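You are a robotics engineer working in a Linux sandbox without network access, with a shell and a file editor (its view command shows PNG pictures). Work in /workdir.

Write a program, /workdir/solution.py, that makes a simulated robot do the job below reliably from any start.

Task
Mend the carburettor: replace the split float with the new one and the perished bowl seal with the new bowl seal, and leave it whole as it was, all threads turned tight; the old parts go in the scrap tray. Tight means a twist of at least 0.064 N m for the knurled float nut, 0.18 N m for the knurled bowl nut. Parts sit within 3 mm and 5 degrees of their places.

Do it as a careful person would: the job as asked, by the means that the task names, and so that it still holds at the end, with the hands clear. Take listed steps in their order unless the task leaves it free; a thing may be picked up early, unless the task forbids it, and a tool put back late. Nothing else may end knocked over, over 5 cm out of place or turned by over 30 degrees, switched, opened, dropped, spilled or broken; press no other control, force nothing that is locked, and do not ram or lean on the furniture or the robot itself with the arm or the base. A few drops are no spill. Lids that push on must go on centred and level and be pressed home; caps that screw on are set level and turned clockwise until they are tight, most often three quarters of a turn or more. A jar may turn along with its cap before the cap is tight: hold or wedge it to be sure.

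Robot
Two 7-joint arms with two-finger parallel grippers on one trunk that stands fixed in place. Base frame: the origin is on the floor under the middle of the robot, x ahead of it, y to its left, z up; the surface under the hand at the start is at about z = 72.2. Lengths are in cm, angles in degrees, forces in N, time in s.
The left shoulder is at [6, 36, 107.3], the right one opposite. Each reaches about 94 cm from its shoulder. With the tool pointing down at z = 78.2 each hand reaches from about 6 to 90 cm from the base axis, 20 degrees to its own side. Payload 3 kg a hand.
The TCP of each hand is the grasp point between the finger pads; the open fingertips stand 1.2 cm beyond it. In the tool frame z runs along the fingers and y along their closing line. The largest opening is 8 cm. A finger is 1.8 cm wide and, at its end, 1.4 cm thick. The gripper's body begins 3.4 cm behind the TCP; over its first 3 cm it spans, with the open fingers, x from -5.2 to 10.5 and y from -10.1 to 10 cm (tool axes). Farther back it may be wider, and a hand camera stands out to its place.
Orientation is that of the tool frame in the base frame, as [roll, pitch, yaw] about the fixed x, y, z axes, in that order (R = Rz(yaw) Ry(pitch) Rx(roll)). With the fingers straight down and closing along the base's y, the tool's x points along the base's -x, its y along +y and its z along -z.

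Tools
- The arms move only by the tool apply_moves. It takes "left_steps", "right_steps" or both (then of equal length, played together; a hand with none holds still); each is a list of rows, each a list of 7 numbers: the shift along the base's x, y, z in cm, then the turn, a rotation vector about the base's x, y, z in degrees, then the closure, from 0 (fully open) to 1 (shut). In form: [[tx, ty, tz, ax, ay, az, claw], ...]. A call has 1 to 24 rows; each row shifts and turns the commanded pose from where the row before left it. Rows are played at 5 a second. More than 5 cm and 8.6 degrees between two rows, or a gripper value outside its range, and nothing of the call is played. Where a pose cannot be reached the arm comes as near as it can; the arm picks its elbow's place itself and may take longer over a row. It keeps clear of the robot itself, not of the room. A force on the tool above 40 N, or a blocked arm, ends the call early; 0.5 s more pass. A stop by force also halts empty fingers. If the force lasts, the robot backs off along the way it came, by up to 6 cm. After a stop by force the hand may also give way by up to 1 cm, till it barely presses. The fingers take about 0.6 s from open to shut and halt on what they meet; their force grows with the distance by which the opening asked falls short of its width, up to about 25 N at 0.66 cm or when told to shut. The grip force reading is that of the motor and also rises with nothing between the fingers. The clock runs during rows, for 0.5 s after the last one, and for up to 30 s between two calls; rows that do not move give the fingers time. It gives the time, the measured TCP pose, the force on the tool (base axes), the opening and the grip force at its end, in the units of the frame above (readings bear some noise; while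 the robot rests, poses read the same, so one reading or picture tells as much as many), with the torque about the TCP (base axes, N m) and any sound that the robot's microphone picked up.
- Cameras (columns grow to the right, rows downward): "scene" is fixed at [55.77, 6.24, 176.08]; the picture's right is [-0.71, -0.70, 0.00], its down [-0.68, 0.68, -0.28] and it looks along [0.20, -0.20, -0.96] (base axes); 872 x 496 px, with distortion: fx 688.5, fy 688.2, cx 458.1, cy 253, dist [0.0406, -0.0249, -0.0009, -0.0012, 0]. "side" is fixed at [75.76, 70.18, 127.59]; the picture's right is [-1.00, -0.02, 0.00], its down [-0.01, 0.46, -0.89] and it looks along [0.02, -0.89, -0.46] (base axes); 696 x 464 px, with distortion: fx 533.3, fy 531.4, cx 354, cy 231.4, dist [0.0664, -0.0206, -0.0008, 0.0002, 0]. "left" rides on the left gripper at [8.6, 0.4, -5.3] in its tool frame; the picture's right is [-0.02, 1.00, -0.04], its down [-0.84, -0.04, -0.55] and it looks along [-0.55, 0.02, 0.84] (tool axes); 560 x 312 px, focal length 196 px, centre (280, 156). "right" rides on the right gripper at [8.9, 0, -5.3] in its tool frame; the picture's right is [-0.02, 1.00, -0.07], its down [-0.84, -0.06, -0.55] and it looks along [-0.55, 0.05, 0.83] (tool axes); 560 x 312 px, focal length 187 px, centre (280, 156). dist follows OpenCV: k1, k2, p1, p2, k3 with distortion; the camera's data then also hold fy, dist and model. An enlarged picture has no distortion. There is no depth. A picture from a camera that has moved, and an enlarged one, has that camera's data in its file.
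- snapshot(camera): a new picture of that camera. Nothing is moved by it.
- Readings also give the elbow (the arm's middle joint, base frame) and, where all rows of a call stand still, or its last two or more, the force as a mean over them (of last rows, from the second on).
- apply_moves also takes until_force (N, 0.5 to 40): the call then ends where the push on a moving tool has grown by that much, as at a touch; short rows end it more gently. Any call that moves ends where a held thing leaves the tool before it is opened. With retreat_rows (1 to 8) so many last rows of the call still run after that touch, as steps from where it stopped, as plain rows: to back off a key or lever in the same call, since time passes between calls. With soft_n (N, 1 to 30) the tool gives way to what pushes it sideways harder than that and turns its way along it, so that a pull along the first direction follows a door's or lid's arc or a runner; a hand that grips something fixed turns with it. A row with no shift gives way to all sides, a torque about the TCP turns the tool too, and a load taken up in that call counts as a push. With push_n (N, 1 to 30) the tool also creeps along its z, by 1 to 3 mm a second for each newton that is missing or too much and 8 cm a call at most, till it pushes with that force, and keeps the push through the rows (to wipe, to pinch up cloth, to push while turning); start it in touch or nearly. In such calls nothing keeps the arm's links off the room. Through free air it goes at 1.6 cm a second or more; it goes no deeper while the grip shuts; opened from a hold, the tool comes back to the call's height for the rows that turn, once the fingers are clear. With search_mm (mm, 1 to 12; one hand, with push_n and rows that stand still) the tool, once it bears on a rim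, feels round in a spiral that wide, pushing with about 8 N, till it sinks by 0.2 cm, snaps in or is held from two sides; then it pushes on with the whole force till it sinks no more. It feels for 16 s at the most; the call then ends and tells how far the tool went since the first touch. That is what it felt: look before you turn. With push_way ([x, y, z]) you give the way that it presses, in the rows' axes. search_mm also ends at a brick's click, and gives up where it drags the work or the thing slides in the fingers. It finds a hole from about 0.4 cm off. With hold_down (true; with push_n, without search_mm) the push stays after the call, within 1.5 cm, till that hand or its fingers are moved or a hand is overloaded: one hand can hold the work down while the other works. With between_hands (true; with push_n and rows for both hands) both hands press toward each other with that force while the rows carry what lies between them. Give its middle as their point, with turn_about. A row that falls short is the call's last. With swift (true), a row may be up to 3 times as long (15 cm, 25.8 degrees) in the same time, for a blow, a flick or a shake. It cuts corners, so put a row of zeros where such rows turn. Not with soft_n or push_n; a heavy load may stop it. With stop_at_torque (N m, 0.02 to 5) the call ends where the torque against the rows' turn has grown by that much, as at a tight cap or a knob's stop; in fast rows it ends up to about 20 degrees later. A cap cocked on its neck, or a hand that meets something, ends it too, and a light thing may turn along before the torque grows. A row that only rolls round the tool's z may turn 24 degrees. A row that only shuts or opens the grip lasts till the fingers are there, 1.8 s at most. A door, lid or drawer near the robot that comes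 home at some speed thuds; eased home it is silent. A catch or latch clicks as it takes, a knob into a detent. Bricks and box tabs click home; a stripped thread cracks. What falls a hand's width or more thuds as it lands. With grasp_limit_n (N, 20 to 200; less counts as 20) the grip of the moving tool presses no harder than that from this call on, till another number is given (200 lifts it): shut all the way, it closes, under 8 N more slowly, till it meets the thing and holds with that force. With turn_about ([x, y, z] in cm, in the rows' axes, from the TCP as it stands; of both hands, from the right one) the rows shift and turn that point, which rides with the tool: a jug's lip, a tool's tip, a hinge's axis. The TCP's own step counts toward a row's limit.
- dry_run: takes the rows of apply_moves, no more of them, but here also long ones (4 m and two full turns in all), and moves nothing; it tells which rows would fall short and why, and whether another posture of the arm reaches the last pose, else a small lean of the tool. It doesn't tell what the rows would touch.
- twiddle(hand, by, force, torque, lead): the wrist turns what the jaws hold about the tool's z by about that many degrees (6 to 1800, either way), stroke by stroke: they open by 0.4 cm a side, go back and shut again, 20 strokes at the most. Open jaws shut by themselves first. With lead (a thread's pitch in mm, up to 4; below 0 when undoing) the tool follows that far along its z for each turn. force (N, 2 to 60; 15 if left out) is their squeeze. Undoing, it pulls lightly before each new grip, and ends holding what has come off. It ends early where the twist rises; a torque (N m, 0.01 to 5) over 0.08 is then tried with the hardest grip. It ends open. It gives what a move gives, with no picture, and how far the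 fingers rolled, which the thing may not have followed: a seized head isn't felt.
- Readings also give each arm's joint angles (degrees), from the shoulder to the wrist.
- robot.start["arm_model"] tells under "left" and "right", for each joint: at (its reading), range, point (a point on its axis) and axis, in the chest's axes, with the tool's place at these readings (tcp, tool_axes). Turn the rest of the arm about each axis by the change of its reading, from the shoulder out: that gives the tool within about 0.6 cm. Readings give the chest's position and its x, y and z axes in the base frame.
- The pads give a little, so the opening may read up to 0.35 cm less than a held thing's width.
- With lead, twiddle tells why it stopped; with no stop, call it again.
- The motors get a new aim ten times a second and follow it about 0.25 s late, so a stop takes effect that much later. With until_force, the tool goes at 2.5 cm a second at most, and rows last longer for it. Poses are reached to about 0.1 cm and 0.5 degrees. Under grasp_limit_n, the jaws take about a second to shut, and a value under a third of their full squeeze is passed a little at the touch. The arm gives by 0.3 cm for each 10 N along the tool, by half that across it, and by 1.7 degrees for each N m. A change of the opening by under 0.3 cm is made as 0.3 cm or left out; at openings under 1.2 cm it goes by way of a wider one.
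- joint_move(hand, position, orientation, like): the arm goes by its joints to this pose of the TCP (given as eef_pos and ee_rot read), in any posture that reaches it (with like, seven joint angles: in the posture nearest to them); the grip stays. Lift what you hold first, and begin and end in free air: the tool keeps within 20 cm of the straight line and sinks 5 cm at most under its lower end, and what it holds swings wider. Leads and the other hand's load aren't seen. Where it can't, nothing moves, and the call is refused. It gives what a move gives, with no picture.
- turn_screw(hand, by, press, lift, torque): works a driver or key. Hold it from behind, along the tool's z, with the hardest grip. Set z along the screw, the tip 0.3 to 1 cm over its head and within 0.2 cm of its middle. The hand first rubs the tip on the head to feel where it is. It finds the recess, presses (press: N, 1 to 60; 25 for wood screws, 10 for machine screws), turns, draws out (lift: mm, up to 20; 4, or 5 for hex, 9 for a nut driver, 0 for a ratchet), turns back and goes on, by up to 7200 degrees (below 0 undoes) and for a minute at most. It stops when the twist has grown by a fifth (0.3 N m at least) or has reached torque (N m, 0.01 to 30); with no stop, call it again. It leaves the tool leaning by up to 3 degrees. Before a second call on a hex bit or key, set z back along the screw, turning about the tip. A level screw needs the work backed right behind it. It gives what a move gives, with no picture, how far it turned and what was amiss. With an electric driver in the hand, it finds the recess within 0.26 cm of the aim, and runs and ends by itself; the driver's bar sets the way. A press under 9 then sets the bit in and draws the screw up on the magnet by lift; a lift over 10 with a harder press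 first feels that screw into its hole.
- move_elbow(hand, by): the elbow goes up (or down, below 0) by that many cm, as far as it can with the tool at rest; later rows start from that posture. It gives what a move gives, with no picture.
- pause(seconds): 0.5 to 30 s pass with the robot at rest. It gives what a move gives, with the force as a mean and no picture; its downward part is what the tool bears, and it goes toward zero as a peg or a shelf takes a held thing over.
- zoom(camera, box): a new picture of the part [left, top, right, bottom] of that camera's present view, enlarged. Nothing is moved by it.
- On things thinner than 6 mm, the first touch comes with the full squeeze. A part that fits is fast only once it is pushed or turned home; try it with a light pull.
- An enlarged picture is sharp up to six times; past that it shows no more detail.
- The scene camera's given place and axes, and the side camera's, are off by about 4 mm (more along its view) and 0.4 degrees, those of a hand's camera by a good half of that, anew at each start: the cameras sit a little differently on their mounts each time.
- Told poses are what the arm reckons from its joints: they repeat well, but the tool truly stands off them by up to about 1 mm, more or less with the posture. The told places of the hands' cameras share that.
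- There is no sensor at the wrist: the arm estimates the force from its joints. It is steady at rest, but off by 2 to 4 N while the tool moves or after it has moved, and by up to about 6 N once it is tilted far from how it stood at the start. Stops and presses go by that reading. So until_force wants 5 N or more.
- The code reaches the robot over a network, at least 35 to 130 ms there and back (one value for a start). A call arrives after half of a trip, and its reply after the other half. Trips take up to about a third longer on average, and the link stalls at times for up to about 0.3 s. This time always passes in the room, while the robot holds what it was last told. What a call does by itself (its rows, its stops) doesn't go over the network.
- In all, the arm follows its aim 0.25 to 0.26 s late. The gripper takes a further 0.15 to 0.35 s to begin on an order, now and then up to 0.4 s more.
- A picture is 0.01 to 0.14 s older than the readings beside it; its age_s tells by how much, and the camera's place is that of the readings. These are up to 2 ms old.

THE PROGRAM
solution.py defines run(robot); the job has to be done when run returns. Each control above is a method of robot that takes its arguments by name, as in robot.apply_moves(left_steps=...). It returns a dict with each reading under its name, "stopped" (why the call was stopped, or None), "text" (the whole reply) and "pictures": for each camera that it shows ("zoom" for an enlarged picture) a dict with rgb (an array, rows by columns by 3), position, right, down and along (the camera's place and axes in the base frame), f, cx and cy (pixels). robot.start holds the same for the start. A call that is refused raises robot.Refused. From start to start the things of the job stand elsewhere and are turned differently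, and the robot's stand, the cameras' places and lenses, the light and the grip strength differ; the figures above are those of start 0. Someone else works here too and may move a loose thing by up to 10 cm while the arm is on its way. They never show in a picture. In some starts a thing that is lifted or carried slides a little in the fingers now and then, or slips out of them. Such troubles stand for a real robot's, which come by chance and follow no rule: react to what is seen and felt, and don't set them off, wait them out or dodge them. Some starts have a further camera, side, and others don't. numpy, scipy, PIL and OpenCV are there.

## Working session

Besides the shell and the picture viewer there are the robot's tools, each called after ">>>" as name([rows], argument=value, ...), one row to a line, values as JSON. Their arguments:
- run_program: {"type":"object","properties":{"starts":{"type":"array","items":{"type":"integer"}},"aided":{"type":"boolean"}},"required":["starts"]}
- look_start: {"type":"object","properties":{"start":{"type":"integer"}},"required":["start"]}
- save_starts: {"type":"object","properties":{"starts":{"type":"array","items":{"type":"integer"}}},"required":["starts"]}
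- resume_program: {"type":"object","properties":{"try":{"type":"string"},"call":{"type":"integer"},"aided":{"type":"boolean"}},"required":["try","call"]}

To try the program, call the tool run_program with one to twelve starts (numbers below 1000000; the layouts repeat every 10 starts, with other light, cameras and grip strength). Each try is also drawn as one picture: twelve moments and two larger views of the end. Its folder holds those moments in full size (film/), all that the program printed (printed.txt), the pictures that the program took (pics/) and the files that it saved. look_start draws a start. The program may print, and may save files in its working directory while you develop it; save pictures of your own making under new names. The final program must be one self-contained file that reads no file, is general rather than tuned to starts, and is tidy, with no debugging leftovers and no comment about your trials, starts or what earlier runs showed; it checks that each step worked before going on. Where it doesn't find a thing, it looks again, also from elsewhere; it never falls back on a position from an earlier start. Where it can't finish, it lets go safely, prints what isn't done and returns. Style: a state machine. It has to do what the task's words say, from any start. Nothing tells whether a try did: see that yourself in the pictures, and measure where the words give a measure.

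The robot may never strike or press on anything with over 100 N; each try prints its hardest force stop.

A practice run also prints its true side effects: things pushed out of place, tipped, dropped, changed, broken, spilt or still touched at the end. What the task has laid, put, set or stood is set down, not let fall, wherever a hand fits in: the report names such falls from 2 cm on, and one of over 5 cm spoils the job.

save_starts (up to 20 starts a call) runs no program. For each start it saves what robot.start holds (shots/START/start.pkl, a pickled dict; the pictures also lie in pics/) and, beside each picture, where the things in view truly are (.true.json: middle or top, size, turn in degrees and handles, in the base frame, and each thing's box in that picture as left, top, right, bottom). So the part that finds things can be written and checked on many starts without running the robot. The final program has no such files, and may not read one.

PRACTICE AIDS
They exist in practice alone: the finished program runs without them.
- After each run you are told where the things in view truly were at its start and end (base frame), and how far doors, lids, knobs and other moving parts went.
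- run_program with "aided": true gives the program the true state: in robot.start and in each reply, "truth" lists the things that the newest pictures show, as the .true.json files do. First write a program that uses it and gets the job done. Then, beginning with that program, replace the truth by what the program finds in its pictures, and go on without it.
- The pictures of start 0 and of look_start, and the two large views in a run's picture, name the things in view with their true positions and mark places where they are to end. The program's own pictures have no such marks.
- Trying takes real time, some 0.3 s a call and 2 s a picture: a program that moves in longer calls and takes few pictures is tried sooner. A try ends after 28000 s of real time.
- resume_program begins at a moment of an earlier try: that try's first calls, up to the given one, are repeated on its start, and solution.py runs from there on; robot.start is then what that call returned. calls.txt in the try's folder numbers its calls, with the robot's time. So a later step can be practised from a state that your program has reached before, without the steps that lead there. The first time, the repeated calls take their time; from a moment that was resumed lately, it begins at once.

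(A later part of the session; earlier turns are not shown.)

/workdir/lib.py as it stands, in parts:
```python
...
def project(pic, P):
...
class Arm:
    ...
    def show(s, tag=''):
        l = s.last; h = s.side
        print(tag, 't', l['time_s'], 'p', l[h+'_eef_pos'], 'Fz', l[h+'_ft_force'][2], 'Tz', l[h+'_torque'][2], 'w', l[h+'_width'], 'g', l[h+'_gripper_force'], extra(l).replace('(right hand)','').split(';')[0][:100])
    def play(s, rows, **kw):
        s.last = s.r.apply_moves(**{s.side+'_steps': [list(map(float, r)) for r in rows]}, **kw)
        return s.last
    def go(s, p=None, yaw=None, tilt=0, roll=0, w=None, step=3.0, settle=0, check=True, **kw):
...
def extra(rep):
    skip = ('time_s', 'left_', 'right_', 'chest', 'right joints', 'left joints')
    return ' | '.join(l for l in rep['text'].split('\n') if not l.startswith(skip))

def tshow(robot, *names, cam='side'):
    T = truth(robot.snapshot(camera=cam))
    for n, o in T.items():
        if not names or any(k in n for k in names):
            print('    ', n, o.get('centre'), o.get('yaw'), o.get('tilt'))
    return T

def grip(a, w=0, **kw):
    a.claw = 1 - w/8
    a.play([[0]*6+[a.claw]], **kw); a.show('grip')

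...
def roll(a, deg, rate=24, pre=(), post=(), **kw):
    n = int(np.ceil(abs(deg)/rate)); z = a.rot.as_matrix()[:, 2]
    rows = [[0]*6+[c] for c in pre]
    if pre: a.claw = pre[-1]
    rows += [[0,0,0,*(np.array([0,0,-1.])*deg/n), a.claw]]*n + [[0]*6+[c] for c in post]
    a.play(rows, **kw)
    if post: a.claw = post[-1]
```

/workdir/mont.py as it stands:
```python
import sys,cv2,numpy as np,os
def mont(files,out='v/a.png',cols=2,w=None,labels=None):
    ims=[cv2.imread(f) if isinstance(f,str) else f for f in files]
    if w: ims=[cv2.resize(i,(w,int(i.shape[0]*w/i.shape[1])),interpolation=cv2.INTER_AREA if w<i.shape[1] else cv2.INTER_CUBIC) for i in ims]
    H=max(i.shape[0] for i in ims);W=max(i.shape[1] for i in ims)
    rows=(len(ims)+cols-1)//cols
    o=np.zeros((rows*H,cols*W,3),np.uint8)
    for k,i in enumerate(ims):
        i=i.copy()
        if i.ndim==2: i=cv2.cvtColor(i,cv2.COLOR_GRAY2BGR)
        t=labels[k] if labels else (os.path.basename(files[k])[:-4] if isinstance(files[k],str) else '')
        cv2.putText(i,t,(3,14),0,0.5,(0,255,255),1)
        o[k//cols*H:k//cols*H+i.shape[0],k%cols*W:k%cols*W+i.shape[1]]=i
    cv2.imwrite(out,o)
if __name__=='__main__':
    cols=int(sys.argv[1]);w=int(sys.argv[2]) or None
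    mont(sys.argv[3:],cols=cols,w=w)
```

```bash
cd /workdir && grep twiddle runs/025_start0/calls.txt | tail -2; cat > e19.py <<'EOF'
def run(robot):
    a = Arm(robot, 'right'); a.show()
    c = np.array([71.18, -14.65, 0]); op = 1-3.2/8
    for z in (84.35, 83.95):
      for rate, ang in ((3, 18), (24, 48)):
        a.go(c+[0,0,z], 200, w=3.2); a.go(c+[0,0,z])
        grip(a, 0)
        for th in (0.15, 0.2, 0.25, 0.3, 0.35, 0.4):
            res = []
            for k in range(5):
                if a.yaw < -30:
                    grip(a, 3.2); a.go(c+[0,0,z]); roll(a, a.yaw-200); a.go(c+[0,0,z]); grip(a, 0)
                a.last = robot.pause(seconds=1.0); t0 = a.last['right_torque'][2]
                roll(a, ang, rate=rate, stop_at_torque=th)
                res.append((int(bool(a.last['stopped'])), t0, a.last['right_torque'][2]))
            print(z, rate, th, sum(r[0] for r in res), res)
        tshow(robot, 'bowl nut', cam='right')
EOF
cat lib.py e19.py > solution.py
```

```text
240 790.9 s twiddle
346 986.0 s twiddle
```

>>> resume_program(try="025_start0", call=346, aided=true)

```text
start 0: the program ran to its end; ended at 1408 s after 298 calls; force stops 0; side effects: carb nut is still touched; picture: runs/026_start0/film.png
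truly, at the start (base frame, cm): new bowl seal middle [72.4, -37.3, 72.4], turned -91.0 degrees; new float middle [78.5, -31.0, 73.0], turned -96.0 degrees; float bowl middle [71.2, -14.6, 80.7], turned -105.0 degrees; knurled bowl nut middle [71.2, -14.6, 83.9], turned 50.0 degrees; perished bowl seal middle [71.2, -14.6, 78.6], turned -105.0 degrees; carb scrap top [88.2, 11.3, 72.6], turned -113.0 degrees
truly, at the end (base frame, cm): new bowl seal middle [71.3, -14.6, 78.6], turned -91.0 degrees; float bowl middle [71.2, -14.6, 80.7], turned -104.0 degrees; fibre washer middle [71.2, -14.6, 82.9], turned -108.0 degrees; knurled bowl nut middle [71.2, -14.6, 83.8], turned 9.0 degrees; split float middle [60.2, -3.0, 73.0], turned -105.0 degrees; perished bowl seal middle [70.0, -0.2, 72.4], turned -100.0 degrees; carb scrap top [88.2, 11.3, 72.6], turned -113.0 degrees; scrap tray middle [88.2, 11.3, 73.3], turned -113.0 degrees; leaflet middle [104.8, -11.9, 85.1], turned -111.0 degrees
(0, 0.03, 0.24), (0, 0.14, 0.03), (0, -0.01, 0.09), (0, 0.0, 0.07), (1, 0.06, 0.07)]
84.35 24 0.35 0 [(0, 0.01, 0.07), (0, 0.02, 0.13), (0, 0.12, 0.15), (0, 0.07, 0.32), (0, 0.26, -0.06)]
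grip t 1179.3 p [71.19, -14.68, 84.24] Fz 0.9 Tz -0.09 w 3.18 g 0.0 
grip t 1184.7 p [71.19, -14.68, 84.34] Fz 0.8 Tz -0.06 w 2.29 g 24.9 
84.35 24 0.4 0 [(0, 0.01, -0.1), (0, -0.15, 0.1), (0, -0.01, -0.04), (0, -0.13, 0.01), (0, -0.04, 0.17)]
     knurled bowl nut [71.2, -14.6, 83.8] 11.0 0
grip t 1206.6 p [71.2, -14.65, 83.95] Fz 1.1 Tz 0.13 w 2.3 g 25.5 
83.95 3 0.15 5 [(1, 0.07, 0.07), (1, 0.17, 0.1), (1, 0.21, 0.01), (1, 0.08, 0.08), (1, 0.08, -0.03)]
83.95 3 0.2 4 [(1, 0.13, 0.08), (0, 0.1, 0.08), (1, -0.06, -0.06), (1, -0.09, -0.08), (1, -0.11, 0.01)]
83.95 3 0.25 3 [(1, 0.0, 0.05), (1, 0.16, -0.08), (1, 0.11, 0.0), (0, 0.08, 0.02), (0, -0.05, 0.03)]
83.95 3 0.3 2 [(0, -0.1, -0.09), (1, -0.17, -0.06), (0, 0.01, 0.07), (1, 0.02, 0.17), (0, 0.33, 0.09)]
83.95 3 0.35 2 [(1, 0.02, 0.09), (0, 0.18, 0.16), (0, -0.03, 0.17), (0, 0.07, -0.12), (1, -0.25, -0.04)]
grip t 1291.0 p [71.16, -14.69, 83.95] Fz 0.0 Tz 0.01 w 3.18 g 0.1 
grip t 1296.3 p [71.2, -14.67, 83.99] Fz 0.2 Tz 0.09 w 2.3 g 24.9 
83.95 3 0.4 1 [(0, 0.04, -0.01), (1, -0.05, 0.02), (0, 0.02, 0.13), (0, 0.08, 0.03), (0, 0.0, 0.06)]
     knurled bowl nut [71.2, -14.6, 83.8] 9.0 0
grip t 1311.5 p [71.19, -14.68, 83.97] Fz 1.3 Tz 0.0 w 2.3 g 25.4 
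83.95 24 0.15 5 [(1, 0.01, 0.14), (1, 0.17, -0.04), (1, 0.04, 0.07), (1, -0.03, 0.09), (1, 0.05, 0.14)]
83.95 24 0.2 5 [(1, 0.09, -0.07), (1, -0.06, 0.06), (1, 0.05, 0.08), (1, 0.13, -0.07), (1, -0.14, -0.12)]
grip t 1347.4 p [71.15, -14.65, 83.9] Fz -0.1 Tz -0.17 w 3.18 g 0.0 
grip t 1353.0 p [71.15, -14.66, 84.05] Fz 0.1 Tz 0.02 w 2.3 g 25.2 
83.95 24 0.25 1 [(1, -0.14, 0.06), (0, 0.1, 0.08), (0, 0.06, 0.09), (0, 0.15, -0.13), (0, 0.16, 0.12)]
83.95 24 0.3 3 [(1, -0.08, 0.07), (0, 0.11, 0.05), (0, -0.01, -0.14), (1, -0.25, -0.19), (1, -0.07, 0.11)]
grip t 1373.5 p [71.13, -14.65, 83.87] Fz 1.1 Tz 0.05 w 3.18 g 0.1 
grip t 1378.8 p [71.19, -14.65, 83.97] Fz 0.8 Tz 0.06 w 2.29 g 24.8 
83.95 24 0.35 2 [(0, 0.11, -0.07), (0, 0.01, -0.06), (1, -0.17, 0.08), (0, 0.14, -0.06), (1, -0.08, 0.06)]
grip t 1395.2 p [71.17, -14.68, 83.87] Fz -0.2 Tz 0.0 w 3.23 g 0.1 
grip t 1400.6 p [71.21, -14.67, 83.92] Fz -0.7 Tz 0.0 w 2.29 g 24.8 
83.95 24 0.4 0 [(0, 0.14, 0.0), (0, -0.04, 0.14), (0, -0.02, 0.11), (0, 0.0, 0.11), (0, 0.11, 0.09)]
     knurled bowl nut [71.2, -14.6, 83.8] 9.0 0
```

```bash
cd /workdir && cat runs/026_start0/printed.txt | grep -v '^grip'
```

```text
 t 987.0 p [71.19, -14.64, 84.34] Fz 0.7 Tz 0.0 w 3.58 g 0.2 
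84.35 3 0.15 5 [(1, 0.1, -0.07), (1, 0.01, -0.13), (1, -0.05, -0.11), (1, -0.06, -0.14), (1, -0.02, -0.06)]
84.35 3 0.2 5 [(1, -0.08, -0.13), (1, -0.03, -0.2), (1, 0.04, -0.13), (1, -0.03, -0.18), (1, -0.08, -0.13)]
84.35 3 0.25 3 [(0, -0.02, 0.1), (1, -0.06, -0.15), (1, -0.05, -0.03), (0, -0.01, 0.07), (1, -0.07, -0.03)]
84.35 3 0.3 1 [(0, 0.04, 0.06), (0, -0.02, 0.09), (0, -0.06, -0.04), (1, -0.1, -0.09), (0, -0.09, 0.11)]
84.35 3 0.35 0 [(0, 0.05, 0.25), (0, 0.24, 0.06), (0, -0.01, 0.11), (0, 0.01, 0.12), (0, -0.02, 0.1)]
84.35 3 0.4 0 [(0, 0.1, 0.11), (0, 0.03, 0.16), (0, 0.09, 0.05), (0, -0.1, 0.25), (0, 0.13, -0.02)]
     knurled bowl nut [71.2, -14.6, 83.8] 12.0 0
84.35 24 0.15 5 [(1, -0.12, -0.05), (1, -0.02, -0.12), (1, -0.12, 0.04), (1, 0.15, -0.08), (1, -0.17, 0.0)]
84.35 24 0.2 4 [(1, -0.07, 0.12), (0, 0.09, -0.01), (1, -0.03, -0.03), (1, -0.04, 0.06), (1, 0.08, -0.02)]
84.35 24 0.25 2 [(0, -0.09, 0.14), (0, 0.05, 0.19), (1, 0.19, -0.14), (1, 0.08, 0.17), (0, 0.12, 0.15)]
84.35 24 0.3 1 [(0, 0.03, 0.24), (0, 0.14, 0.03), (0, -0.01, 0.09), (0, 0.0, 0.07), (1, 0.06, 0.07)]
84.35 24 0.35 0 [(0, 0.01, 0.07), (0, 0.02, 0.13), (0, 0.12, 0.15), (0, 0.07, 0.32), (0, 0.26, -0.06)]
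84.35 24 0.4 0 [(0, 0.01, -0.1), (0, -0.15, 0.1), (0, -0.01, -0.04), (0, -0.13, 0.01), (0, -0.04, 0.17)]
     knurled bowl nut [71.2, -14.6, 83.8] 11.0 0
83.95 3 0.15 5 [(1, 0.07, 0.07), (1, 0.17, 0.1), (1, 0.21, 0.01), (1, 0.08, 0.08), (1, 0.08, -0.03)]
83.95 3 0.2 4 [(1, 0.13, 0.08), (0, 0.1, 0.08), (1, -0.06, -0.06), (1, -0.09, -0.08), (1, -0.11, 0.01)]
83.95 3 0.25 3 [(1, 0.0, 0.05), (1, 0.16, -0.08), (1, 0.11, 0.0), (0, 0.08, 0.02), (0, -0.05, 0.03)]
83.95 3 0.3 2 [(0, -0.1, -0.09), (1, -0.17, -0.06), (0, 0.01, 0.07), (1, 0.02, 0.17), (0, 0.33, 0.09)]
83.95 3 0.35 2 [(1, 0.02, 0.09), (0, 0.18, 0.16), (0, -0.03, 0.17), (0, 0.07, -0.12), (1, -0.25, -0.04)]
83.95 3 0.4 1 [(0, 0.04, -0.01), (1, -0.05, 0.02), (0, 0.02, 0.13), (0, 0.08, 0.03), (0, 0.0, 0.06)]
     knurled bowl nut [71.2, -14.6, 83.8] 9.0 0
83.95 24 0.15 5 [(1, 0.01, 0.14), (1, 0.17, -0.04), (1, 0.04, 0.07), (1, -0.03, 0.09), (1, 0.05, 0.14)]
83.95 24 0.2 5 [(1, 0.09, -0.07), (1, -0.06, 0.06), (1, 0.05, 0.08), (1, 0.13, -0.07), (1, -0.14, -0.12)]
83.95 24 0.25 1 [(1, -0.14, 0.06), (0, 0.1, 0.08), (0, 0.06, 0.09), (0, 0.15, -0.13), (0, 0.16, 0.12)]
83.95 24 0.3 3 [(1, -0.08, 0.07), (0, 0.11, 0.05), (0, -0.01, -0.14), (1, -0.25, -0.19), (1, -0.07, 0.11)]
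83.95 24 0.35 2 [(0, 0.11, -0.07), (0, 0.01, -0.06), (1, -0.17, 0.08), (0, 0.14, -0.06), (1, -0.08, 0.06)]
83.95 24 0.4 0 [(0, 0.14, 0.0), (0, -0.04, 0.14), (0, -0.02, 0.11), (0, 0.0, 0.11), (0, 0.11, 0.09)]
     knurled bowl nut [71.2, -14.6, 83.8] 9.0 0
```

```bash
cd /workdir && tail -14 runs/021_start0/printed.txt | cut -c1-250; cat > e19.py <<'EOF'
def run(robot):
    a = Arm(robot, 'right'); a.show()
    c = np.array([71.18, -14.65, 0]); op = 1-3.2/8
    a.go(c+[0,0,83.95], 100, w=3.2); a.go(c+[0,0,83.95])
    grip(a, 0)
    for k in range(10):
        a.play([[0,0,0.15,0,0,0,1]]); a.show(k)
    a.last = robot.pause(seconds=1); a.show('pause')
    for th in (12, 16, 20, 24, 28, 32):
        grip(a, 3.2); a.go(c+[0,0,83.95]); a.go(c+[0,0,83.95]); grip(a, 0)
        a.play([[0,0,0.12,0,0,0,1]]*12, until_force=th); a.show(th)
    grip(a, 3.2); a.go(c+[0,0,84.2]); a.go(c+[0,0,84.2])
    for tq in (0.22, 0.3, 0.4):
        a.last = robot.twiddle(hand='right', by=180, force=60, lead=1.0, torque=tq); print(tq, a.last['time_s'], extra(a.last), round(a.yaw))
        tshow(robot, 'bowl nut', cam='right')
EOF
cat lib.py e19.py > solution.py
```

```text
     knurled float nut [71.2, -14.6, 81.7] -133.0 0
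tw t 790.9 p [71.15, -14.72, 82.11] Fz -0.3 Tz -0.01 w 2.86 g 0.1 fingers rolled: 619.0 | strokes: 6 | stopped: the twist at the wrist rose to the torque asked for
fingers rolled: 619.0 | strokes: 6 | stopped: the twist at the wrist rose to the torque asked for 78.20314169313829
     knurled float nut [71.2, -14.6, 81.5] -57.0 0
0.1 802.5 fingers rolled: 2.0 | strokes: 2 | stopped: the twist at the wrist rose to the torque asked for 74
     knurled float nut [71.2, -14.6, 81.5] -61.0 0
0.15 814.1 fingers rolled: 2.0 | strokes: 2 | stopped: the twist at the wrist rose to the torque asked for 69
     knurled float nut [71.2, -14.6, 81.5] -64.0 0
0.2 829.5 fingers rolled: 52.0 | strokes: 2 | stopped: the twist at the wrist rose to the torque asked for 68
     knurled float nut [71.2, -14.6, 81.5] -64.0 0
0.3 860.6 fingers rolled: 360.0 | strokes: 4 68
     knurled float nut [71.2, -14.6, 81.5] -64.0 0
0.5 899.7 fingers rolled: 360.0 | strokes: 6 68
     knurled float nut [71.2, -14.6, 81.5] -64.0 0
```

>>> resume_program(try="025_start0", call=346, aided=true)

```text
start 0: the program crashed; ended at 1036 s after 42 calls; force stops 0; side effects: the hand isn't clear of carb nut; picture: runs/027_start0/film.png
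truly, at the start (base frame, cm): new bowl seal middle [72.4, -37.3, 72.4], turned -91.0 degrees; new float middle [78.5, -31.0, 73.0], turned -96.0 degrees; float bowl middle [71.2, -14.6, 80.7], turned -105.0 degrees; knurled bowl nut middle [71.2, -14.6, 83.9], turned 50.0 degrees; perished bowl seal middle [71.2, -14.6, 78.6], turned -105.0 degrees; carb scrap top [88.2, 11.3, 72.6], turned -113.0 degrees
truly, at the end (base frame, cm): new bowl seal middle [71.3, -14.6, 78.6], turned -90.0 degrees; float bowl middle [71.2, -14.6, 80.7], turned -103.0 degrees; knurled bowl nut middle [71.2, -14.6, 83.8], turned 14.0 degrees; split float middle [60.2, -3.0, 73.0], turned -105.0 degrees; perished bowl seal middle [70.0, -0.2, 72.4], turned -100.0 degrees; carb scrap top [88.2, 11.3, 72.6], turned -113.0 degrees; leaflet middle [104.8, -11.9, 85.1], turned -111.0 degrees; scrap tray middle [88.2, 11.3, 73.3], turned -113.0 degrees
z 0.01 w 2.34 g 24.7 
4 t 994.6 p [71.16, -14.63, 84.1] Fz -15.2 Tz -0.03 w 2.3 g 24.9 
5 t 995.4 p [71.16, -14.64, 84.1] Fz -19.4 Tz -0.01 w 2.3 g 25.1 
6 t 996.1 p [71.16, -14.64, 84.11] Fz -22.5 Tz -0.02 w 2.3 g 24.9 
7 t 996.9 p [71.16, -14.64, 84.12] Fz -26.3 Tz 0.0 w 2.3 g 25.5 
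8 t 997.6 p [71.16, -14.64, 84.12] Fz -28.3 Tz -0.01 w 2.3 g 25.5 
9 t 998.4 p [71.17, -14.6, 85.1] Fz -12.4 Tz -0.04 w 2.34 g 24.2 
pause t 999.9 p [71.17, -14.6, 85.11] Fz -13.7 Tz -0.03 w 2.27 g 25.0 
grip t 1001.9 p [71.21, -14.61, 85.18] Fz 1.2 Tz 0.15 w 3.18 g 0.2 
grip t 1004.6 p [71.15, -14.62, 83.96] Fz 1.1 Tz 0.04 w 2.32 g 24.9 
12 t 1006.5 p [71.15, -14.62, 83.96] Fz 0.9 Tz 0.03 w 2.32 g 24.7 stopped in row 7 : the force on the tool changed by as much as was asked
grip t 1007.6 p [71.16, -14.62, 83.97] Fz 0.9 Tz 0.06 w 3.22 g 0.1 
grip t 1010.1 p [71.18, -14.75, 83.94] Fz 0.6 Tz 0.07 w 2.32 g 25.0 
16 t 1012.3 p [71.2, -14.71, 84.13] Fz -4.0 Tz -0.07 w 2.3 g 24.8 stopped in row 8 : the force on the tool changed by as much as was asked
grip t 1013.8 p [71.24, -14.7, 84.17] Fz 1.0 Tz 0.12 w 3.22 g 0.0 
grip t 1016.5 p [71.19, -14.62, 83.95] Fz 1.7 Tz 0.09 w 2.32 g 24.9 
20 t 1019.2 p [71.17, -14.63, 84.12] Fz 0.7 Tz -0.02 w 2.3 g 24.7 stopped in row 11 : the force on the tool changed by as much as was asked
grip t 1020.4 p [71.2, -14.63, 84.17] Fz -0.8 Tz -0.04 w 3.22 g 0.1 
grip t 1023.2 p [71.18, -14.72, 83.97] Fz 0.4 Tz -0.08 w 2.32 g 24.8 
24 t 1026.3 p [71.18, -14.74, 84.11] Fz -3.5 Tz -0.13 w 2.3 g 25.0 stopped in row 12 : the force on the tool changed by as much as was asked
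grip t 1027.8 p [71.14, -14.69, 84.14] Fz 0.9 Tz -0.03 w 3.22 g 0.1 
grip t 1030.5 p [71.18, -14.64, 83.95] Fz 2.7 Tz -0.07 w 2.32 g 24.8 
28 t 1033.4 p [71.17, -14.65, 84.14] Fz -23.1 Tz -0.15 w 2.3 g 25.1 
grip t 1035.4 p [71.18, -14.65, 84.15] Fz 0.1 Tz -0.09 w 3.22 g 0.0 
SHORT t 1036.2 p [71.22, -14.6, 85.16] Fz -0.8 Tz -0.08 w 3.22 g 0.1 
Traceback (most recent call last):
  File "solution.py", line 110, in run
    grip(a, 3.2); a.go(c+[0,0,83.95]); a.go(c+[0,0,83.95]); grip(a, 0)
                  ~~~~^^^^^^^^^^^^^^^
  File "solution.py", line 59, in go
    s.show('SHORT'); raise RuntimeError('short')
                     ^^^^^^^^^^^^^^^^^^^^^^^^^^^
RuntimeError: short
```

```bash
cd /workdir && cat runs/027_start0/printed.txt | grep -v '^grip'
```

```text
 t 987.0 p [71.19, -14.64, 84.34] Fz 0.7 Tz 0.0 w 3.58 g 0.2 
0 t 991.6 p [71.17, -14.61, 83.91] Fz -2.1 Tz 0.03 w 2.32 g 25.1 
1 t 992.4 p [71.17, -14.61, 83.92] Fz -5.9 Tz 0.06 w 2.32 g 25.1 
2 t 993.1 p [71.17, -14.61, 83.92] Fz -10.6 Tz 0.03 w 2.32 g 25.0 
3 t 993.9 p [71.17, -14.61, 84.01] Fz -13.4 Tz 0.01 w 2.34 g 24.7 
4 t 994.6 p [71.16, -14.63, 84.1] Fz -15.2 Tz -0.03 w 2.3 g 24.9 
5 t 995.4 p [71.16, -14.64, 84.1] Fz -19.4 Tz -0.01 w 2.3 g 25.1 
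6 t 996.1 p [71.16, -14.64, 84.11] Fz -22.5 Tz -0.02 w 2.3 g 24.9 
7 t 996.9 p [71.16, -14.64, 84.12] Fz -26.3 Tz 0.0 w 2.3 g 25.5 
8 t 997.6 p [71.16, -14.64, 84.12] Fz -28.3 Tz -0.01 w 2.3 g 25.5 
9 t 998.4 p [71.17, -14.6, 85.1] Fz -12.4 Tz -0.04 w 2.34 g 24.2 
pause t 999.9 p [71.17, -14.6, 85.11] Fz -13.7 Tz -0.03 w 2.27 g 25.0 
12 t 1006.5 p [71.15, -14.62, 83.96] Fz 0.9 Tz 0.03 w 2.32 g 24.7 stopped in row 7 : the force on the tool changed by as much as was asked
16 t 1012.3 p [71.2, -14.71, 84.13] Fz -4.0 Tz -0.07 w 2.3 g 24.8 stopped in row 8 : the force on the tool changed by as much as was asked
20 t 1019.2 p [71.17, -14.63, 84.12] Fz 0.7 Tz -0.02 w 2.3 g 24.7 stopped in row 11 : the force on the tool changed by as much as was asked
24 t 1026.3 p [71.18, -14.74, 84.11] Fz -3.5 Tz -0.13 w 2.3 g 25.0 stopped in row 12 : the force on the tool changed by as much as was asked
28 t 1033.4 p [71.17, -14.65, 84.14] Fz -23.1 Tz -0.15 w 2.3 g 25.1 
SHORT t 1036.2 p [71.22, -14.6, 85.16] Fz -0.8 Tz -0.08 w 3.22 g 0.1 
Traceback (most recent call last):
  File "solution.py", line 110, in run
    grip(a, 3.2); a.go(c+[0,0,83.95]); a.go(c+[0,0,83.95]); grip(a, 0)
                  ~~~~^^^^^^^^^^^^^^^
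  File "solution.py", line 59, in go
    s.show('SHORT'); raise RuntimeError('short')
                     ^^^^^^^^^^^^^^^^^^^^^^^^^^^
RuntimeError: short
```

```bash
cd /workdir && cat > e19.py <<'EOF'
def run(robot):
    a = Arm(robot, 'right'); a.show()
    c = np.array([71.18, -14.65, 0]); op = 1-3.2/8
    a.go(c+[0,0,84.1], 150); a.go(c+[0,0,84.1])
    for tq in (0.19, 0.19, 0.22, 0.22, 0.25, 0.25, 0.28, 0.32, 0.38):
        a.last = robot.twiddle(hand='right', by=120, force=60, lead=1.0, torque=tq); print(tq, a.last['time_s'], extra(a.last), round(a.yaw), a.pos)
        tshow(robot, 'bowl nut', cam='right')
    print(a.last['text'])
    print({k: v for k, v in a.last.items() if k not in ('text', 'truth')})
EOF
cat lib.py e19.py > solution.py
```

```text
(no output)
```

>>> resume_program(try="025_start0", call=346, aided=true)

```text
start 0: the program ran to its end; ended at 1135 s after 21 calls; force stops 0; side effects: the hand isn't clear of carb nut; picture: runs/028_start0/film.png
truly, at the start (base frame, cm): new bowl seal middle [72.4, -37.3, 72.4], turned -91.0 degrees; new float middle [78.5, -31.0, 73.0], turned -96.0 degrees; float bowl middle [71.2, -14.6, 80.7], turned -105.0 degrees; knurled bowl nut middle [71.2, -14.6, 83.9], turned 50.0 degrees; perished bowl seal middle [71.2, -14.6, 78.6], turned -105.0 degrees; carb scrap top [88.2, 11.3, 72.6], turned -113.0 degrees
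truly, at the end (base frame, cm): new bowl seal middle [71.3, -14.6, 78.6], turned -91.0 degrees; float bowl middle [71.2, -14.6, 80.7], turned -103.0 degrees; fibre washer middle [71.2, -14.6, 82.9], turned -107.0 degrees; knurled bowl nut middle [71.2, -14.6, 83.8], turned 12.0 degrees; split float middle [60.2, -3.0, 73.0], turned -105.0 degrees; perished bowl seal middle [70.0, -0.2, 72.4], turned -100.0 degrees; carb scrap top [88.2, 11.3, 72.6], turned -113.0 degrees; leaflet middle [104.8, -11.9, 85.1], turned -111.0 degrees; scrap tray middle [88.2, 11.3, 73.3], turned -113.0 degrees
ers rolled: 1.0 | strokes: 2 | stopped: the twist at the wrist rose to the torque asked for 146 [ 71.14 -14.64  84.09]
     knurled bowl nut [71.2, -14.6, 83.8] 14.0 0
0.25 1069.1 fingers rolled: 120.0 | strokes: 5 84 [ 71.18 -14.88  84.09]
     knurled bowl nut [71.2, -14.6, 83.8] 13.0 0
0.25 1083.0 fingers rolled: 22.0 | strokes: 2 | stopped: the twist at the wrist rose to the torque asked for 55 [ 71.03 -14.89  84.09]
     knurled bowl nut [71.2, -14.6, 83.8] 13.0 0
0.28 1092.0 fingers rolled: 120.0 | strokes: 2 -64 [ 71.11 -14.52  84.09]
     knurled bowl nut [71.2, -14.6, 83.8] 13.0 0
0.32 1118.3 fingers rolled: 120.0 | strokes: 3 -65 [ 71.21 -14.72  84.12]
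     knurled bowl nut [71.2, -14.6, 83.8] 12.0 0
0.38 1135.2 fingers rolled: 120.0 | strokes: 2 -65 [ 71.33 -14.8   84.05]
     knurled bowl nut [71.2, -14.6, 83.8] 12.0 0
time_s: 1135.2
left_eef_pos: [58.52, 16.7, 107.74]
left_ee_rot: [-180.0, 0.0, 179.9]
left_ft_force: [-1.2, 0.4, 0.4]
left_mean force: [-1.16, 0.42, 0.51]
left_torque: [0.08, -0.12, 0.01]
left_width: 8.0
left_gripper_force: 0.2
left_joint angles: [13.2, 1.8, 7.1, 115.4, -0.2, 62.8, 20.3]
left_elbow: [14.69, 32.91, 138.62]
right_eef_pos: [71.33, -14.8, 84.05]
right_ee_rot: [180.0, -0.1, 115.0]
right_ft_force: [-1.6, 0.6, 0.3]
right_mean force: [-2.29, -0.4, 0.59]
right_torque: [-0.01, -0.09, 0.1]
right_width: 3.58
right_gripper_force: 0.1
right_joint angles: [26.9, 41.2, -10.4, 94.0, 9.7, 45.8, 77.3]
right_elbow: [30.71, -25.11, 125.78]
chest position: [0.0, -0.01, 107.29]
chest axes: [[1.0, 0.0, 0.0], [0.0, 1.0, 0.0], [0.0, 0.0, 1.0]]
fingers rolled: 120.0
strokes: 2
{'stopped': None, 'time_s': 1135.2, 'left_eef_pos': [58.52, 16.7, 107.74], 'left_ee_rot': [-180.0, 0.0, 179.9], 'left_ft_force': [-1.2, 0.4, 0.4], 'left_mean force': [-1.16, 0.42, 0.51], 'left_torque': [0.08, -0.12, 0.01], 'left_width': 8.0, 'left_gripper_force': 0.2, 'left_joint angles': [13.2, 1.8, 7.1, 115.4, -0.2, 62.8, 20.3], 'left_elbow': [14.69, 32.91, 138.62], 'right_eef_pos': [71.33, -14.8, 84.05], 'right_ee_rot': [180.0, -0.1, 115.0], 'right_ft_force': [-1.6, 0.6, 0.3], 'right_mean force': [-2.29, -0.4, 0.59], 'right_torque': [-0.01, -0.09, 0.1], 'right_width': 3.58, 'right_gripper_force': 0.1, 'right_joint angles': [26.9, 41.2, -10.4, 94.0, 9.7, 45.8, 77.3], 'right_elbow': [30.71, -25.11, 125.78], 'chest position': [0.0, -0.01, 107.29], 'chest axes': [[1.0, 0.0, 0.0], [0.0, 1.0, 0.0], [0.0, 0.0, 1.0]], 'fingers rolled': 120.0, 'strokes':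 2, 'pictures': {}}
```

```bash
cd /workdir && cat runs/028_start0/printed.txt | grep -v '^grip' | head -22
```

```text
 t 987.0 p [71.19, -14.64, 84.34] Fz 0.7 Tz 0.0 w 3.58 g 0.2 
0.19 1003.3 fingers rolled: 1.0 | strokes: 2 | stopped: the twist at the wrist rose to the torque asked for 149 [ 71.1  -14.62  84.07]
     knurled bowl nut [71.2, -14.6, 83.8] 14.0 0
0.19 1015.7 fingers rolled: 0.0 | strokes: 2 | stopped: the twist at the wrist rose to the torque asked for 148 [ 71.1  -14.62  84.09]
     knurled bowl nut [71.2, -14.6, 83.8] 14.0 0
0.22 1028.1 fingers rolled: 1.0 | strokes: 2 | stopped: the twist at the wrist rose to the torque asked for 147 [ 71.11 -14.62  84.09]
     knurled bowl nut [71.2, -14.6, 83.8] 14.0 0
0.22 1040.5 fingers rolled: 1.0 | strokes: 2 | stopped: the twist at the wrist rose to the torque asked for 146 [ 71.14 -14.64  84.09]
     knurled bowl nut [71.2, -14.6, 83.8] 14.0 0
0.25 1069.1 fingers rolled: 120.0 | strokes: 5 84 [ 71.18 -14.88  84.09]
     knurled bowl nut [71.2, -14.6, 83.8] 13.0 0
0.25 1083.0 fingers rolled: 22.0 | strokes: 2 | stopped: the twist at the wrist rose to the torque asked for 55 [ 71.03 -14.89  84.09]
     knurled bowl nut [71.2, -14.6, 83.8] 13.0 0
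0.28 1092.0 fingers rolled: 120.0 | strokes: 2 -64 [ 71.11 -14.52  84.09]
     knurled bowl nut [71.2, -14.6, 83.8] 13.0 0
0.32 1118.3 fingers rolled: 120.0 | strokes: 3 -65 [ 71.21 -14.72  84.12]
     knurled bowl nut [71.2, -14.6, 83.8] 12.0 0
0.38 1135.2 fingers rolled: 120.0 | strokes: 2 -65 [ 71.33 -14.8   84.05]
     knurled bowl nut [71.2, -14.6, 83.8] 12.0 0
time_s: 1135.2
left_eef_pos: [58.52, 16.7, 107.74]
left_ee_rot: [-180.0, 0.0, 179.9]
```

```bash
cd /workdir && cat > rect.py <<'EOF'
import pickle, json, numpy as np, cv2, sys
from lib import project
from mont import mont
def rect(pic, z, x0=45, x1=115, y0=-60, y1=70, s=0.25):
    X, Y = np.meshgrid(np.arange(x1, x0, -s), np.arange(y1, y0, -s), indexing='ij')
    uv = project(pic, np.stack([X.ravel(), Y.ravel(), np.full(X.size, z)], -1)).reshape(*X.shape, 2).astype(np.float32)
    return cv2.remap(pic['rgb'], uv[...,0], uv[...,1], cv2.INTER_LINEAR)
if __name__ == '__main__':
    ims=[]; L=[]
    for n in map(int, sys.argv[1:]):
        st = pickle.load(open(f'shots/{n}/start.pkl','rb'))
        ims.append(rect(st['pictures']['scene'], 72.2)[...,::-1]); L.append(str(n))
    mont(ims, cols=3, labels=L)
EOF
python3 rect.py 0 1 2 3 4 5 6 7 8 9 10 11 12 13 14
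python3 - <<'EOF'
import pickle
st = pickle.load(open('/workdir/shots/0/start.pkl','rb'))
for s in ('left','right'):
    m = st['arm_model'][s]
    print(s, m if not isinstance(m, dict) else {k:(v if k!='joints' else [(j['at'], j['range']) for j in v]) for k,v in m.items()})
for n in range(20):
    st = pickle.load(open(f'/workdir/shots/{n}/start.pkl','rb'))
    p = st['pictures']['scene']
    print(n, p['position'], p['along'], p['f'], p['rgb'].shape, st['left_eef_pos'], st['right_eef_pos'], st['chest axes'][2], list(st['pictures']))
EOF
```

```text
left {'at': [13.35, 1.82, 6.89, 115.34, -0.23, 62.86, 20.3], 'range': [[-164.0, 164.0], [-99.0, 99.0], [-164.0, 164.0], [6.0, 174.0], [-164.0, 164.0], [-33.0, 179.0], [-209.0, 119.0]], 'point': [[6.0, 36.0, 0.0], [6.0, 36.0, 0.0], [6.98, 35.77, 31.58], [14.71, 32.91, 31.32], [50.29, 19.76, 21.14], [50.29, 19.76, 21.14], [58.54, 16.7, 10.44]], 'axis': [[0.0, 0.0, -1.0], [0.2309, 0.973, 0.0], [-0.031, 0.0073, -0.9995], [0.3459, 0.9383, -0.0038], [-0.8343, 0.3094, 0.4562], [0.3475, 0.9377, -0.0003], [0.0002, 0.0002, 1.0]], 'slides': [False, False, False, False, False, False, False], 'tcp': [58.54, 16.7, 0.44], 'tool_axes': [[-1.0, 0.0007, 0.0002], [0.0007, 1.0, -0.0002], [-0.0002, -0.0002, -1.0]]}
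right {'at': [1.28, -23.1, 4.86, 141.23, 2.15, 61.83, 4.75], 'range': [[-164.0, 164.0], [-99.0, 99.0], [-164.0, 164.0], [6.0, 174.0], [-164.0, 164.0], [-33.0, 179.0], [-209.0, 119.0]], 'point': [[6.0, -36.0, 0.0], [6.0, -36.0, 0.0], [-6.39, -36.28, 29.07], [1.15, -35.41, 32.29], [38.73, -31.99, 21.42], [38.73, -31.99, 21.42], [47.5, -31.26, 10.71]], 'axis': [[0.0, 0.0, 1.0], [-0.0223, 0.9998, 0.0], [-0.3922, -0.0087, 0.9198], [-0.1002, 0.9944, -0.0333], [0.8784, 0.0727, -0.4724], [-0.0826, 0.9966, -0.0002], [-0.0003, -0.0002, -1.0]], 'slides': [False, False, False, False, False, False, False], 'tcp': [47.5, -31.26, 0.71], 'tool_axes': [[-1.0, 0.0003, 0.0003], [0.0003, 1.0, -0.0002], [-0.0003, -0.0002, -1.0]]}
0 [ 55.77   6.24 176.08] [ 0.1958 -0.1972 -0.9606] 688.5 (496, 872, 3) [58.54, 16.69, 107.75] [47.49, -31.28, 108.01] [0.0, 0.0, 1.0] ['scene', 'right', 'left', 'side']
1 [ 29.81  16.99 206.27] [ 0.3843 -0.1833 -0.9048] 681.6 (496, 872, 3) [62.51, 24.75, 106.04] [63.37, -25.25, 104.53] [0.0, 0.0, 1.0] ['scene', 'right', 'left', 'side']
2 [ 41.48   0.93 175.46] [ 0.2959  0.1433 -0.9444] 554.9 (496, 872, 3) [47.11, 31.61, 113.0] [52.18, -13.78, 104.76] [0.0, 0.0, 1.0] ['scene', 'right', 'left', 'side']
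3 [ 93.11   9.13 181.74] [-0.2505 -0.0037 -0.9681] 595.7 (496, 872, 3) [57.04, 28.45, 112.33] [61.59, -16.7, 105.01] [0.0, 0.0, 1.0] ['scene', 'right', 'left', 'side']
4 [ 34.93  19.25 178.91] [ 0.3671  0.0133 -0.9301] 668.2 (496, 872, 3) [50.25, 48.07, 110.42] [64.78, -11.03, 103.44] [0.0, 0.0, 1.0] ['scene', 'right', 'left', 'side']
5 [ 83.11  -7.   179.49] [-0.1234  0.064  -0.9903] 653.2 (496, 872, 3) [65.24, 21.49, 107.71] [52.21, -27.8, 112.44] [0.0, 0.0, 1.0] ['scene', 'right', 'left', 'side']
6 [ 40.75  15.52 176.9 ] [ 0.3436 -0.1739 -0.9229] 668.2 (496, 872, 3) [52.12, 16.6, 110.52] [60.31, -22.76, 107.53] [0.0, 0.0, 1.0] ['scene', 'right', 'left', 'side']
7 [ 50.51   8.64 181.39] [ 0.2282 -0.0802 -0.9703] 668.2 (496, 872, 3) [50.98, 14.85, 115.04] [54.66, -34.84, 109.71] [0.0, 0.0, 1.0] ['scene', 'right', 'left', 'side']
8 [ 52.35 -26.47 175.44] [ 0.2069  0.2206 -0.9532] 443.4 (496, 872, 3) [48.29, 21.47, 110.86] [51.62, -16.18, 110.87] [0.0, 0.0, 1.0] ['scene', 'right', 'left', 'side']
9 [ 52.07   0.63 175.43] [ 0.2273  0.1401 -0.9637] 616.5 (496, 872, 3) [48.45, 31.0, 104.26] [59.12, -16.2, 110.55] [0.0, 0.0, 1.0] ['scene', 'right', 'left', 'side']
10 [ 42.24  16.   174.25] [ 0.3135 -0.2755 -0.9088] 668.2 (496, 872, 3) [40.67, 5.71, 104.92] [59.33, -31.63, 102.52] [0.0, 0.0, 1.0] ['scene', 'right', 'left', 'side']
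11 [ 41.92  -9.94 173.97] [ 0.3448  0.0488 -0.9374] 661.6 (496, 872, 3) [59.65, 21.79, 109.05] [55.57, -28.97, 108.48] [0.0, 0.0, 1.0] ['scene', 'right', 'left', 'side']
12 [ 66.23  24.57 181.49] [ 0.065  -0.1598 -0.985 ] 628.5 (496, 872, 3) [60.57, 31.11, 108.06] [47.79, -8.39, 107.69] [0.0, 0.0, 1.0] ['scene', 'right', 'left', 'side']
13 [ 85.93  -1.39 182.56] [-0.1899  0.1542 -0.9696] 519.1 (496, 872, 3) [53.38, 34.84, 114.61] [60.78, -19.0, 104.16] [0.0, 0.0, 1.0] ['scene', 'right', 'left', 'side']
14 [ 51.56  -5.34 177.92] [ 0.2086  0.3043 -0.9294] 633.2 (496, 872, 3) [40.39, 38.15, 113.83] [47.9, -7.64, 104.56] [0.0, 0.0, 1.0] ['scene', 'right', 'left', 'side']
15 [ 47.07  -6.34 175.97] [ 0.3064  0.0421 -0.951 ] 702.3 (496, 872, 3) [54.03, 23.32, 108.16] [46.39, -23.53, 106.86] [0.0, 0.0, 1.0] ['scene', 'right', 'left', 'side']
16 [ 39.38  29.92 211.11] [ 0.279  -0.2576 -0.9251] 681.6 (496, 872, 3) [57.38, 29.99, 108.17] [50.26, -20.56, 103.99] [0.0, 0.0, 1.0] ['scene', 'right', 'left', 'side']
17 [ 49.43   4.57 178.51] [ 0.2382 -0.0571 -0.9695] 695.3 (496, 872, 3) [61.84, 17.96, 107.81] [62.78, -28.49, 107.09] [0.0, 0.0, 1.0] ['scene', 'right', 'left', 'side']
18 [ 50.27   8.28 179.43] [ 0.2305 -0.1396 -0.963 ] 646.1 (496, 872, 3) [50.85, 26.29, 105.35] [47.82, -22.15, 111.89] [0.0, 0.0, 1.0] ['scene', 'right', 'left', 'side']
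19 [ 58.84  -5.64 173.79] [ 0.1835  0.1997 -0.9625] 515.9 (496, 872, 3) [59.64, 36.2, 111.55] [50.98, -10.94, 106.46] [0.0, 0.0, 1.0] ['scene', 'right', 'left', 'side']
```

View /workdir/v/a.png

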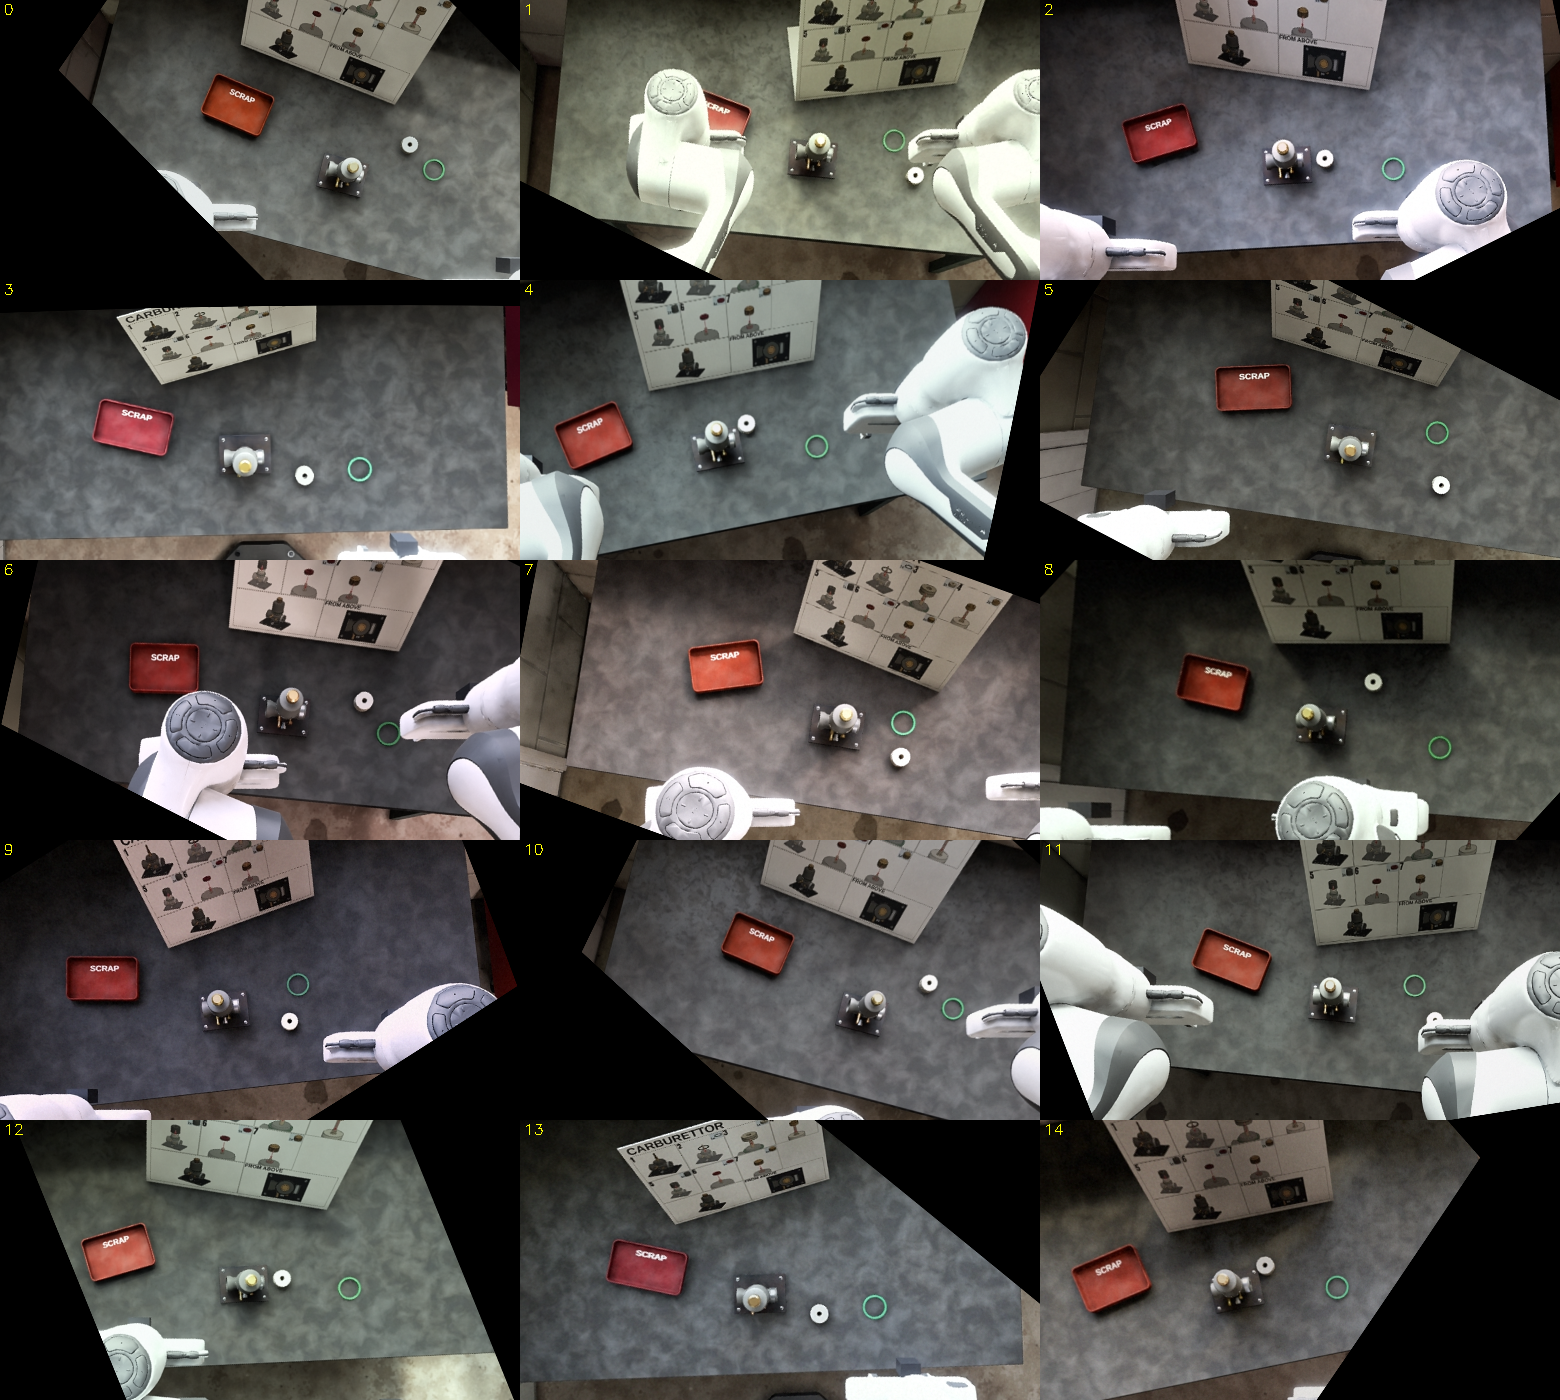

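```bash
cd /workdir && python3 - <<'EOF'
import pickle, json, numpy as np, cv2, glob
from lib import project
from mont import mont
ims=[];L=[]
for n in range(20):
    st = pickle.load(open(f'shots/{n}/start.pkl','rb'))
    T={}
    for f in glob.glob(f'shots/{n}/pics/*.true.json'):
        for o in json.load(open(f))['things']: T[o['name']]=o
    if n<10: print(n, {k:(v.get('centre',v.get('top')),v['size'],v['yaw']) for k,v in T.items() if k in('leaflet','float bowl','knurled bowl nut','new float','new bowl seal')})
    im=st['pictures']['scene']['rgb'][...,::-1]
    p=st['pictures']['scene']
    c=np.array(T['float bowl']['centre']); a=np.radians(T['float bowl']['yaw']+90)
    u=np.array([np.cos(a),np.sin(a),0]); v=np.array([-u[1],u[0],0])
    o=c+u*27+v*0; o[2]=72
    w=u*0.42+np.array([0,0,0.9])
    S,H=np.meshgrid(np.arange(25,-35,-0.15),np.arange(34,-2,-0.15))
    P=o+S[...,None]*v+H[...,None]*w
    uv=project(p,P.reshape(-1,3)).reshape(*S.shape,2).astype(np.float32)
    ims.append(cv2.remap(im,uv[...,0],uv[...,1],cv2.INTER_LINEAR));L.append(str(n))
mont(ims,cols=4,labels=L)
mont(['runs/002_start0/pics/001_zoom.png','runs/002_start0/pics/002_zoom.png','runs/002_start0/pics/003_zoom.png','runs/002_start0/pics/006_zoom.png','runs/002_start0/pics/009_zoom.png','runs/002_start0/pics/010_zoom.png']+sorted(glob.glob('runs/016_start0/pics/*zoom.png')),out='v/b.png',cols=3,w=560)
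EOF
```

```text
0 {'new bowl seal': ([72.4, -37.3, 72.4], [5.3, 5.3, 0.4], -91.0), 'new float': ([78.5, -31.0, 73.0], [3.9, 3.9, 1.5], -96.0), 'float bowl': ([71.2, -14.6, 80.7], [5.1, 5.1, 3.9], -105.0), 'knurled bowl nut': ([71.2, -14.6, 83.9], [2.4, 2.4, 1.5], 50.0)}
1 {'new bowl seal': ([79.2, -23.8, 71.6], [5.5, 5.5, 0.4], -63.0), 'new float': ([70.2, -28.8, 72.2], [4.0, 4.0, 1.6], -82.0), 'float bowl': ([74.6, -3.4, 80.2], [5.3, 5.3, 4.0], -95.0), 'knurled bowl nut': ([74.6, -3.4, 83.5], [2.5, 2.5, 1.6], -95.0), 'leaflet': ([100.5, -18.2, 84.2], [40.6, 18.6, 25.6], -84.0)}
2 {'new bowl seal': ([72.9, -16.9, 72.5], [5.6, 5.6, 0.4], -98.0), 'new float': ([75.3, 0.1, 73.1], [4.1, 4.1, 1.6], -109.0), 'float bowl': ([73.9, 9.5, 81.3], [5.4, 5.4, 4.1], -87.0), 'knurled bowl nut': ([73.9, 9.5, 84.7], [2.5, 2.5, 1.6], -17.0)}
3 {'new bowl seal': ([68.9, -19.8, 73.1], [5.9, 5.9, 0.4], -70.0), 'new float': ([67.4, -6.0, 73.7], [4.4, 4.4, 1.7], -85.0), 'float bowl': ([72.3, 8.7, 82.4], [5.7, 5.7, 4.4], -88.0), 'knurled bowl nut': ([72.3, 8.7, 85.9], [2.7, 2.7, 1.7], 173.0)}
4 {'new bowl seal': ([73.2, -4.2, 72.9], [5.7, 5.7, 0.4], -104.0), 'new float': ([78.4, 13.4, 73.5], [4.2, 4.2, 1.6], -132.0), 'float bowl': ([72.4, 20.6, 81.8], [5.4, 5.4, 4.2], -79.0), 'knurled bowl nut': ([72.4, 20.6, 85.1], [2.5, 2.5, 1.6], 38.0)}
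5 {'new bowl seal': ([77.1, -29.1, 72.7], [5.6, 5.6, 0.4], -109.0), 'new float': ([64.2, -29.9, 73.3], [4.1, 4.1, 1.6], -91.0), 'float bowl': ([74.0, -7.5, 81.5], [5.4, 5.4, 4.1], -99.0), 'knurled bowl nut': ([74.0, -7.5, 84.8], [2.5, 2.5, 1.6], -99.0)}
6 {'new bowl seal': ([70.4, -26.7, 73.0], [5.8, 5.8, 0.4], -88.0), 'new float': ([78.1, -20.3, 73.6], [4.3, 4.3, 1.7], -144.0), 'float bowl': ([74.8, -0.8, 82.1], [5.6, 5.6, 4.3], -95.0), 'knurled bowl nut': ([74.8, -0.8, 85.6], [2.6, 2.6, 1.7], 88.0)}
7 {'new bowl seal': ([73.5, -24.8, 73.2], [6.0, 6.0, 0.4], -85.0), 'new float': ([65.0, -23.9, 73.8], [4.4, 4.4, 1.7], -87.0), 'float bowl': ([72.6, -8.5, 82.5], [5.7, 5.7, 4.4], -99.0), 'knurled bowl nut': ([72.6, -8.5, 86.1], [2.7, 2.7, 1.7], 164.0)}
8 {'new bowl seal': ([68.2, -29.1, 71.7], [5.7, 5.7, 0.4], -69.0), 'new float': ([84.3, -12.5, 72.3], [4.2, 4.2, 1.6], -110.0), 'float bowl': ([73.8, 0.5, 80.6], [5.4, 5.4, 4.2], -95.0), 'knurled bowl nut': ([73.8, 0.5, 83.9], [2.5, 2.5, 1.6], -95.0)}
9 {'new bowl seal': ([80.2, -4.8, 71.2], [5.6, 5.6, 0.4], -112.0), 'new float': ([70.8, -2.6, 71.8], [4.1, 4.1, 1.6], -96.0), 'float bowl': ([73.7, 13.8, 80.0], [5.4, 5.4, 4.1], -84.0), 'knurled bowl nut': ([73.7, 13.8, 83.4], [2.5, 2.5, 1.6], -76.0)}
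```

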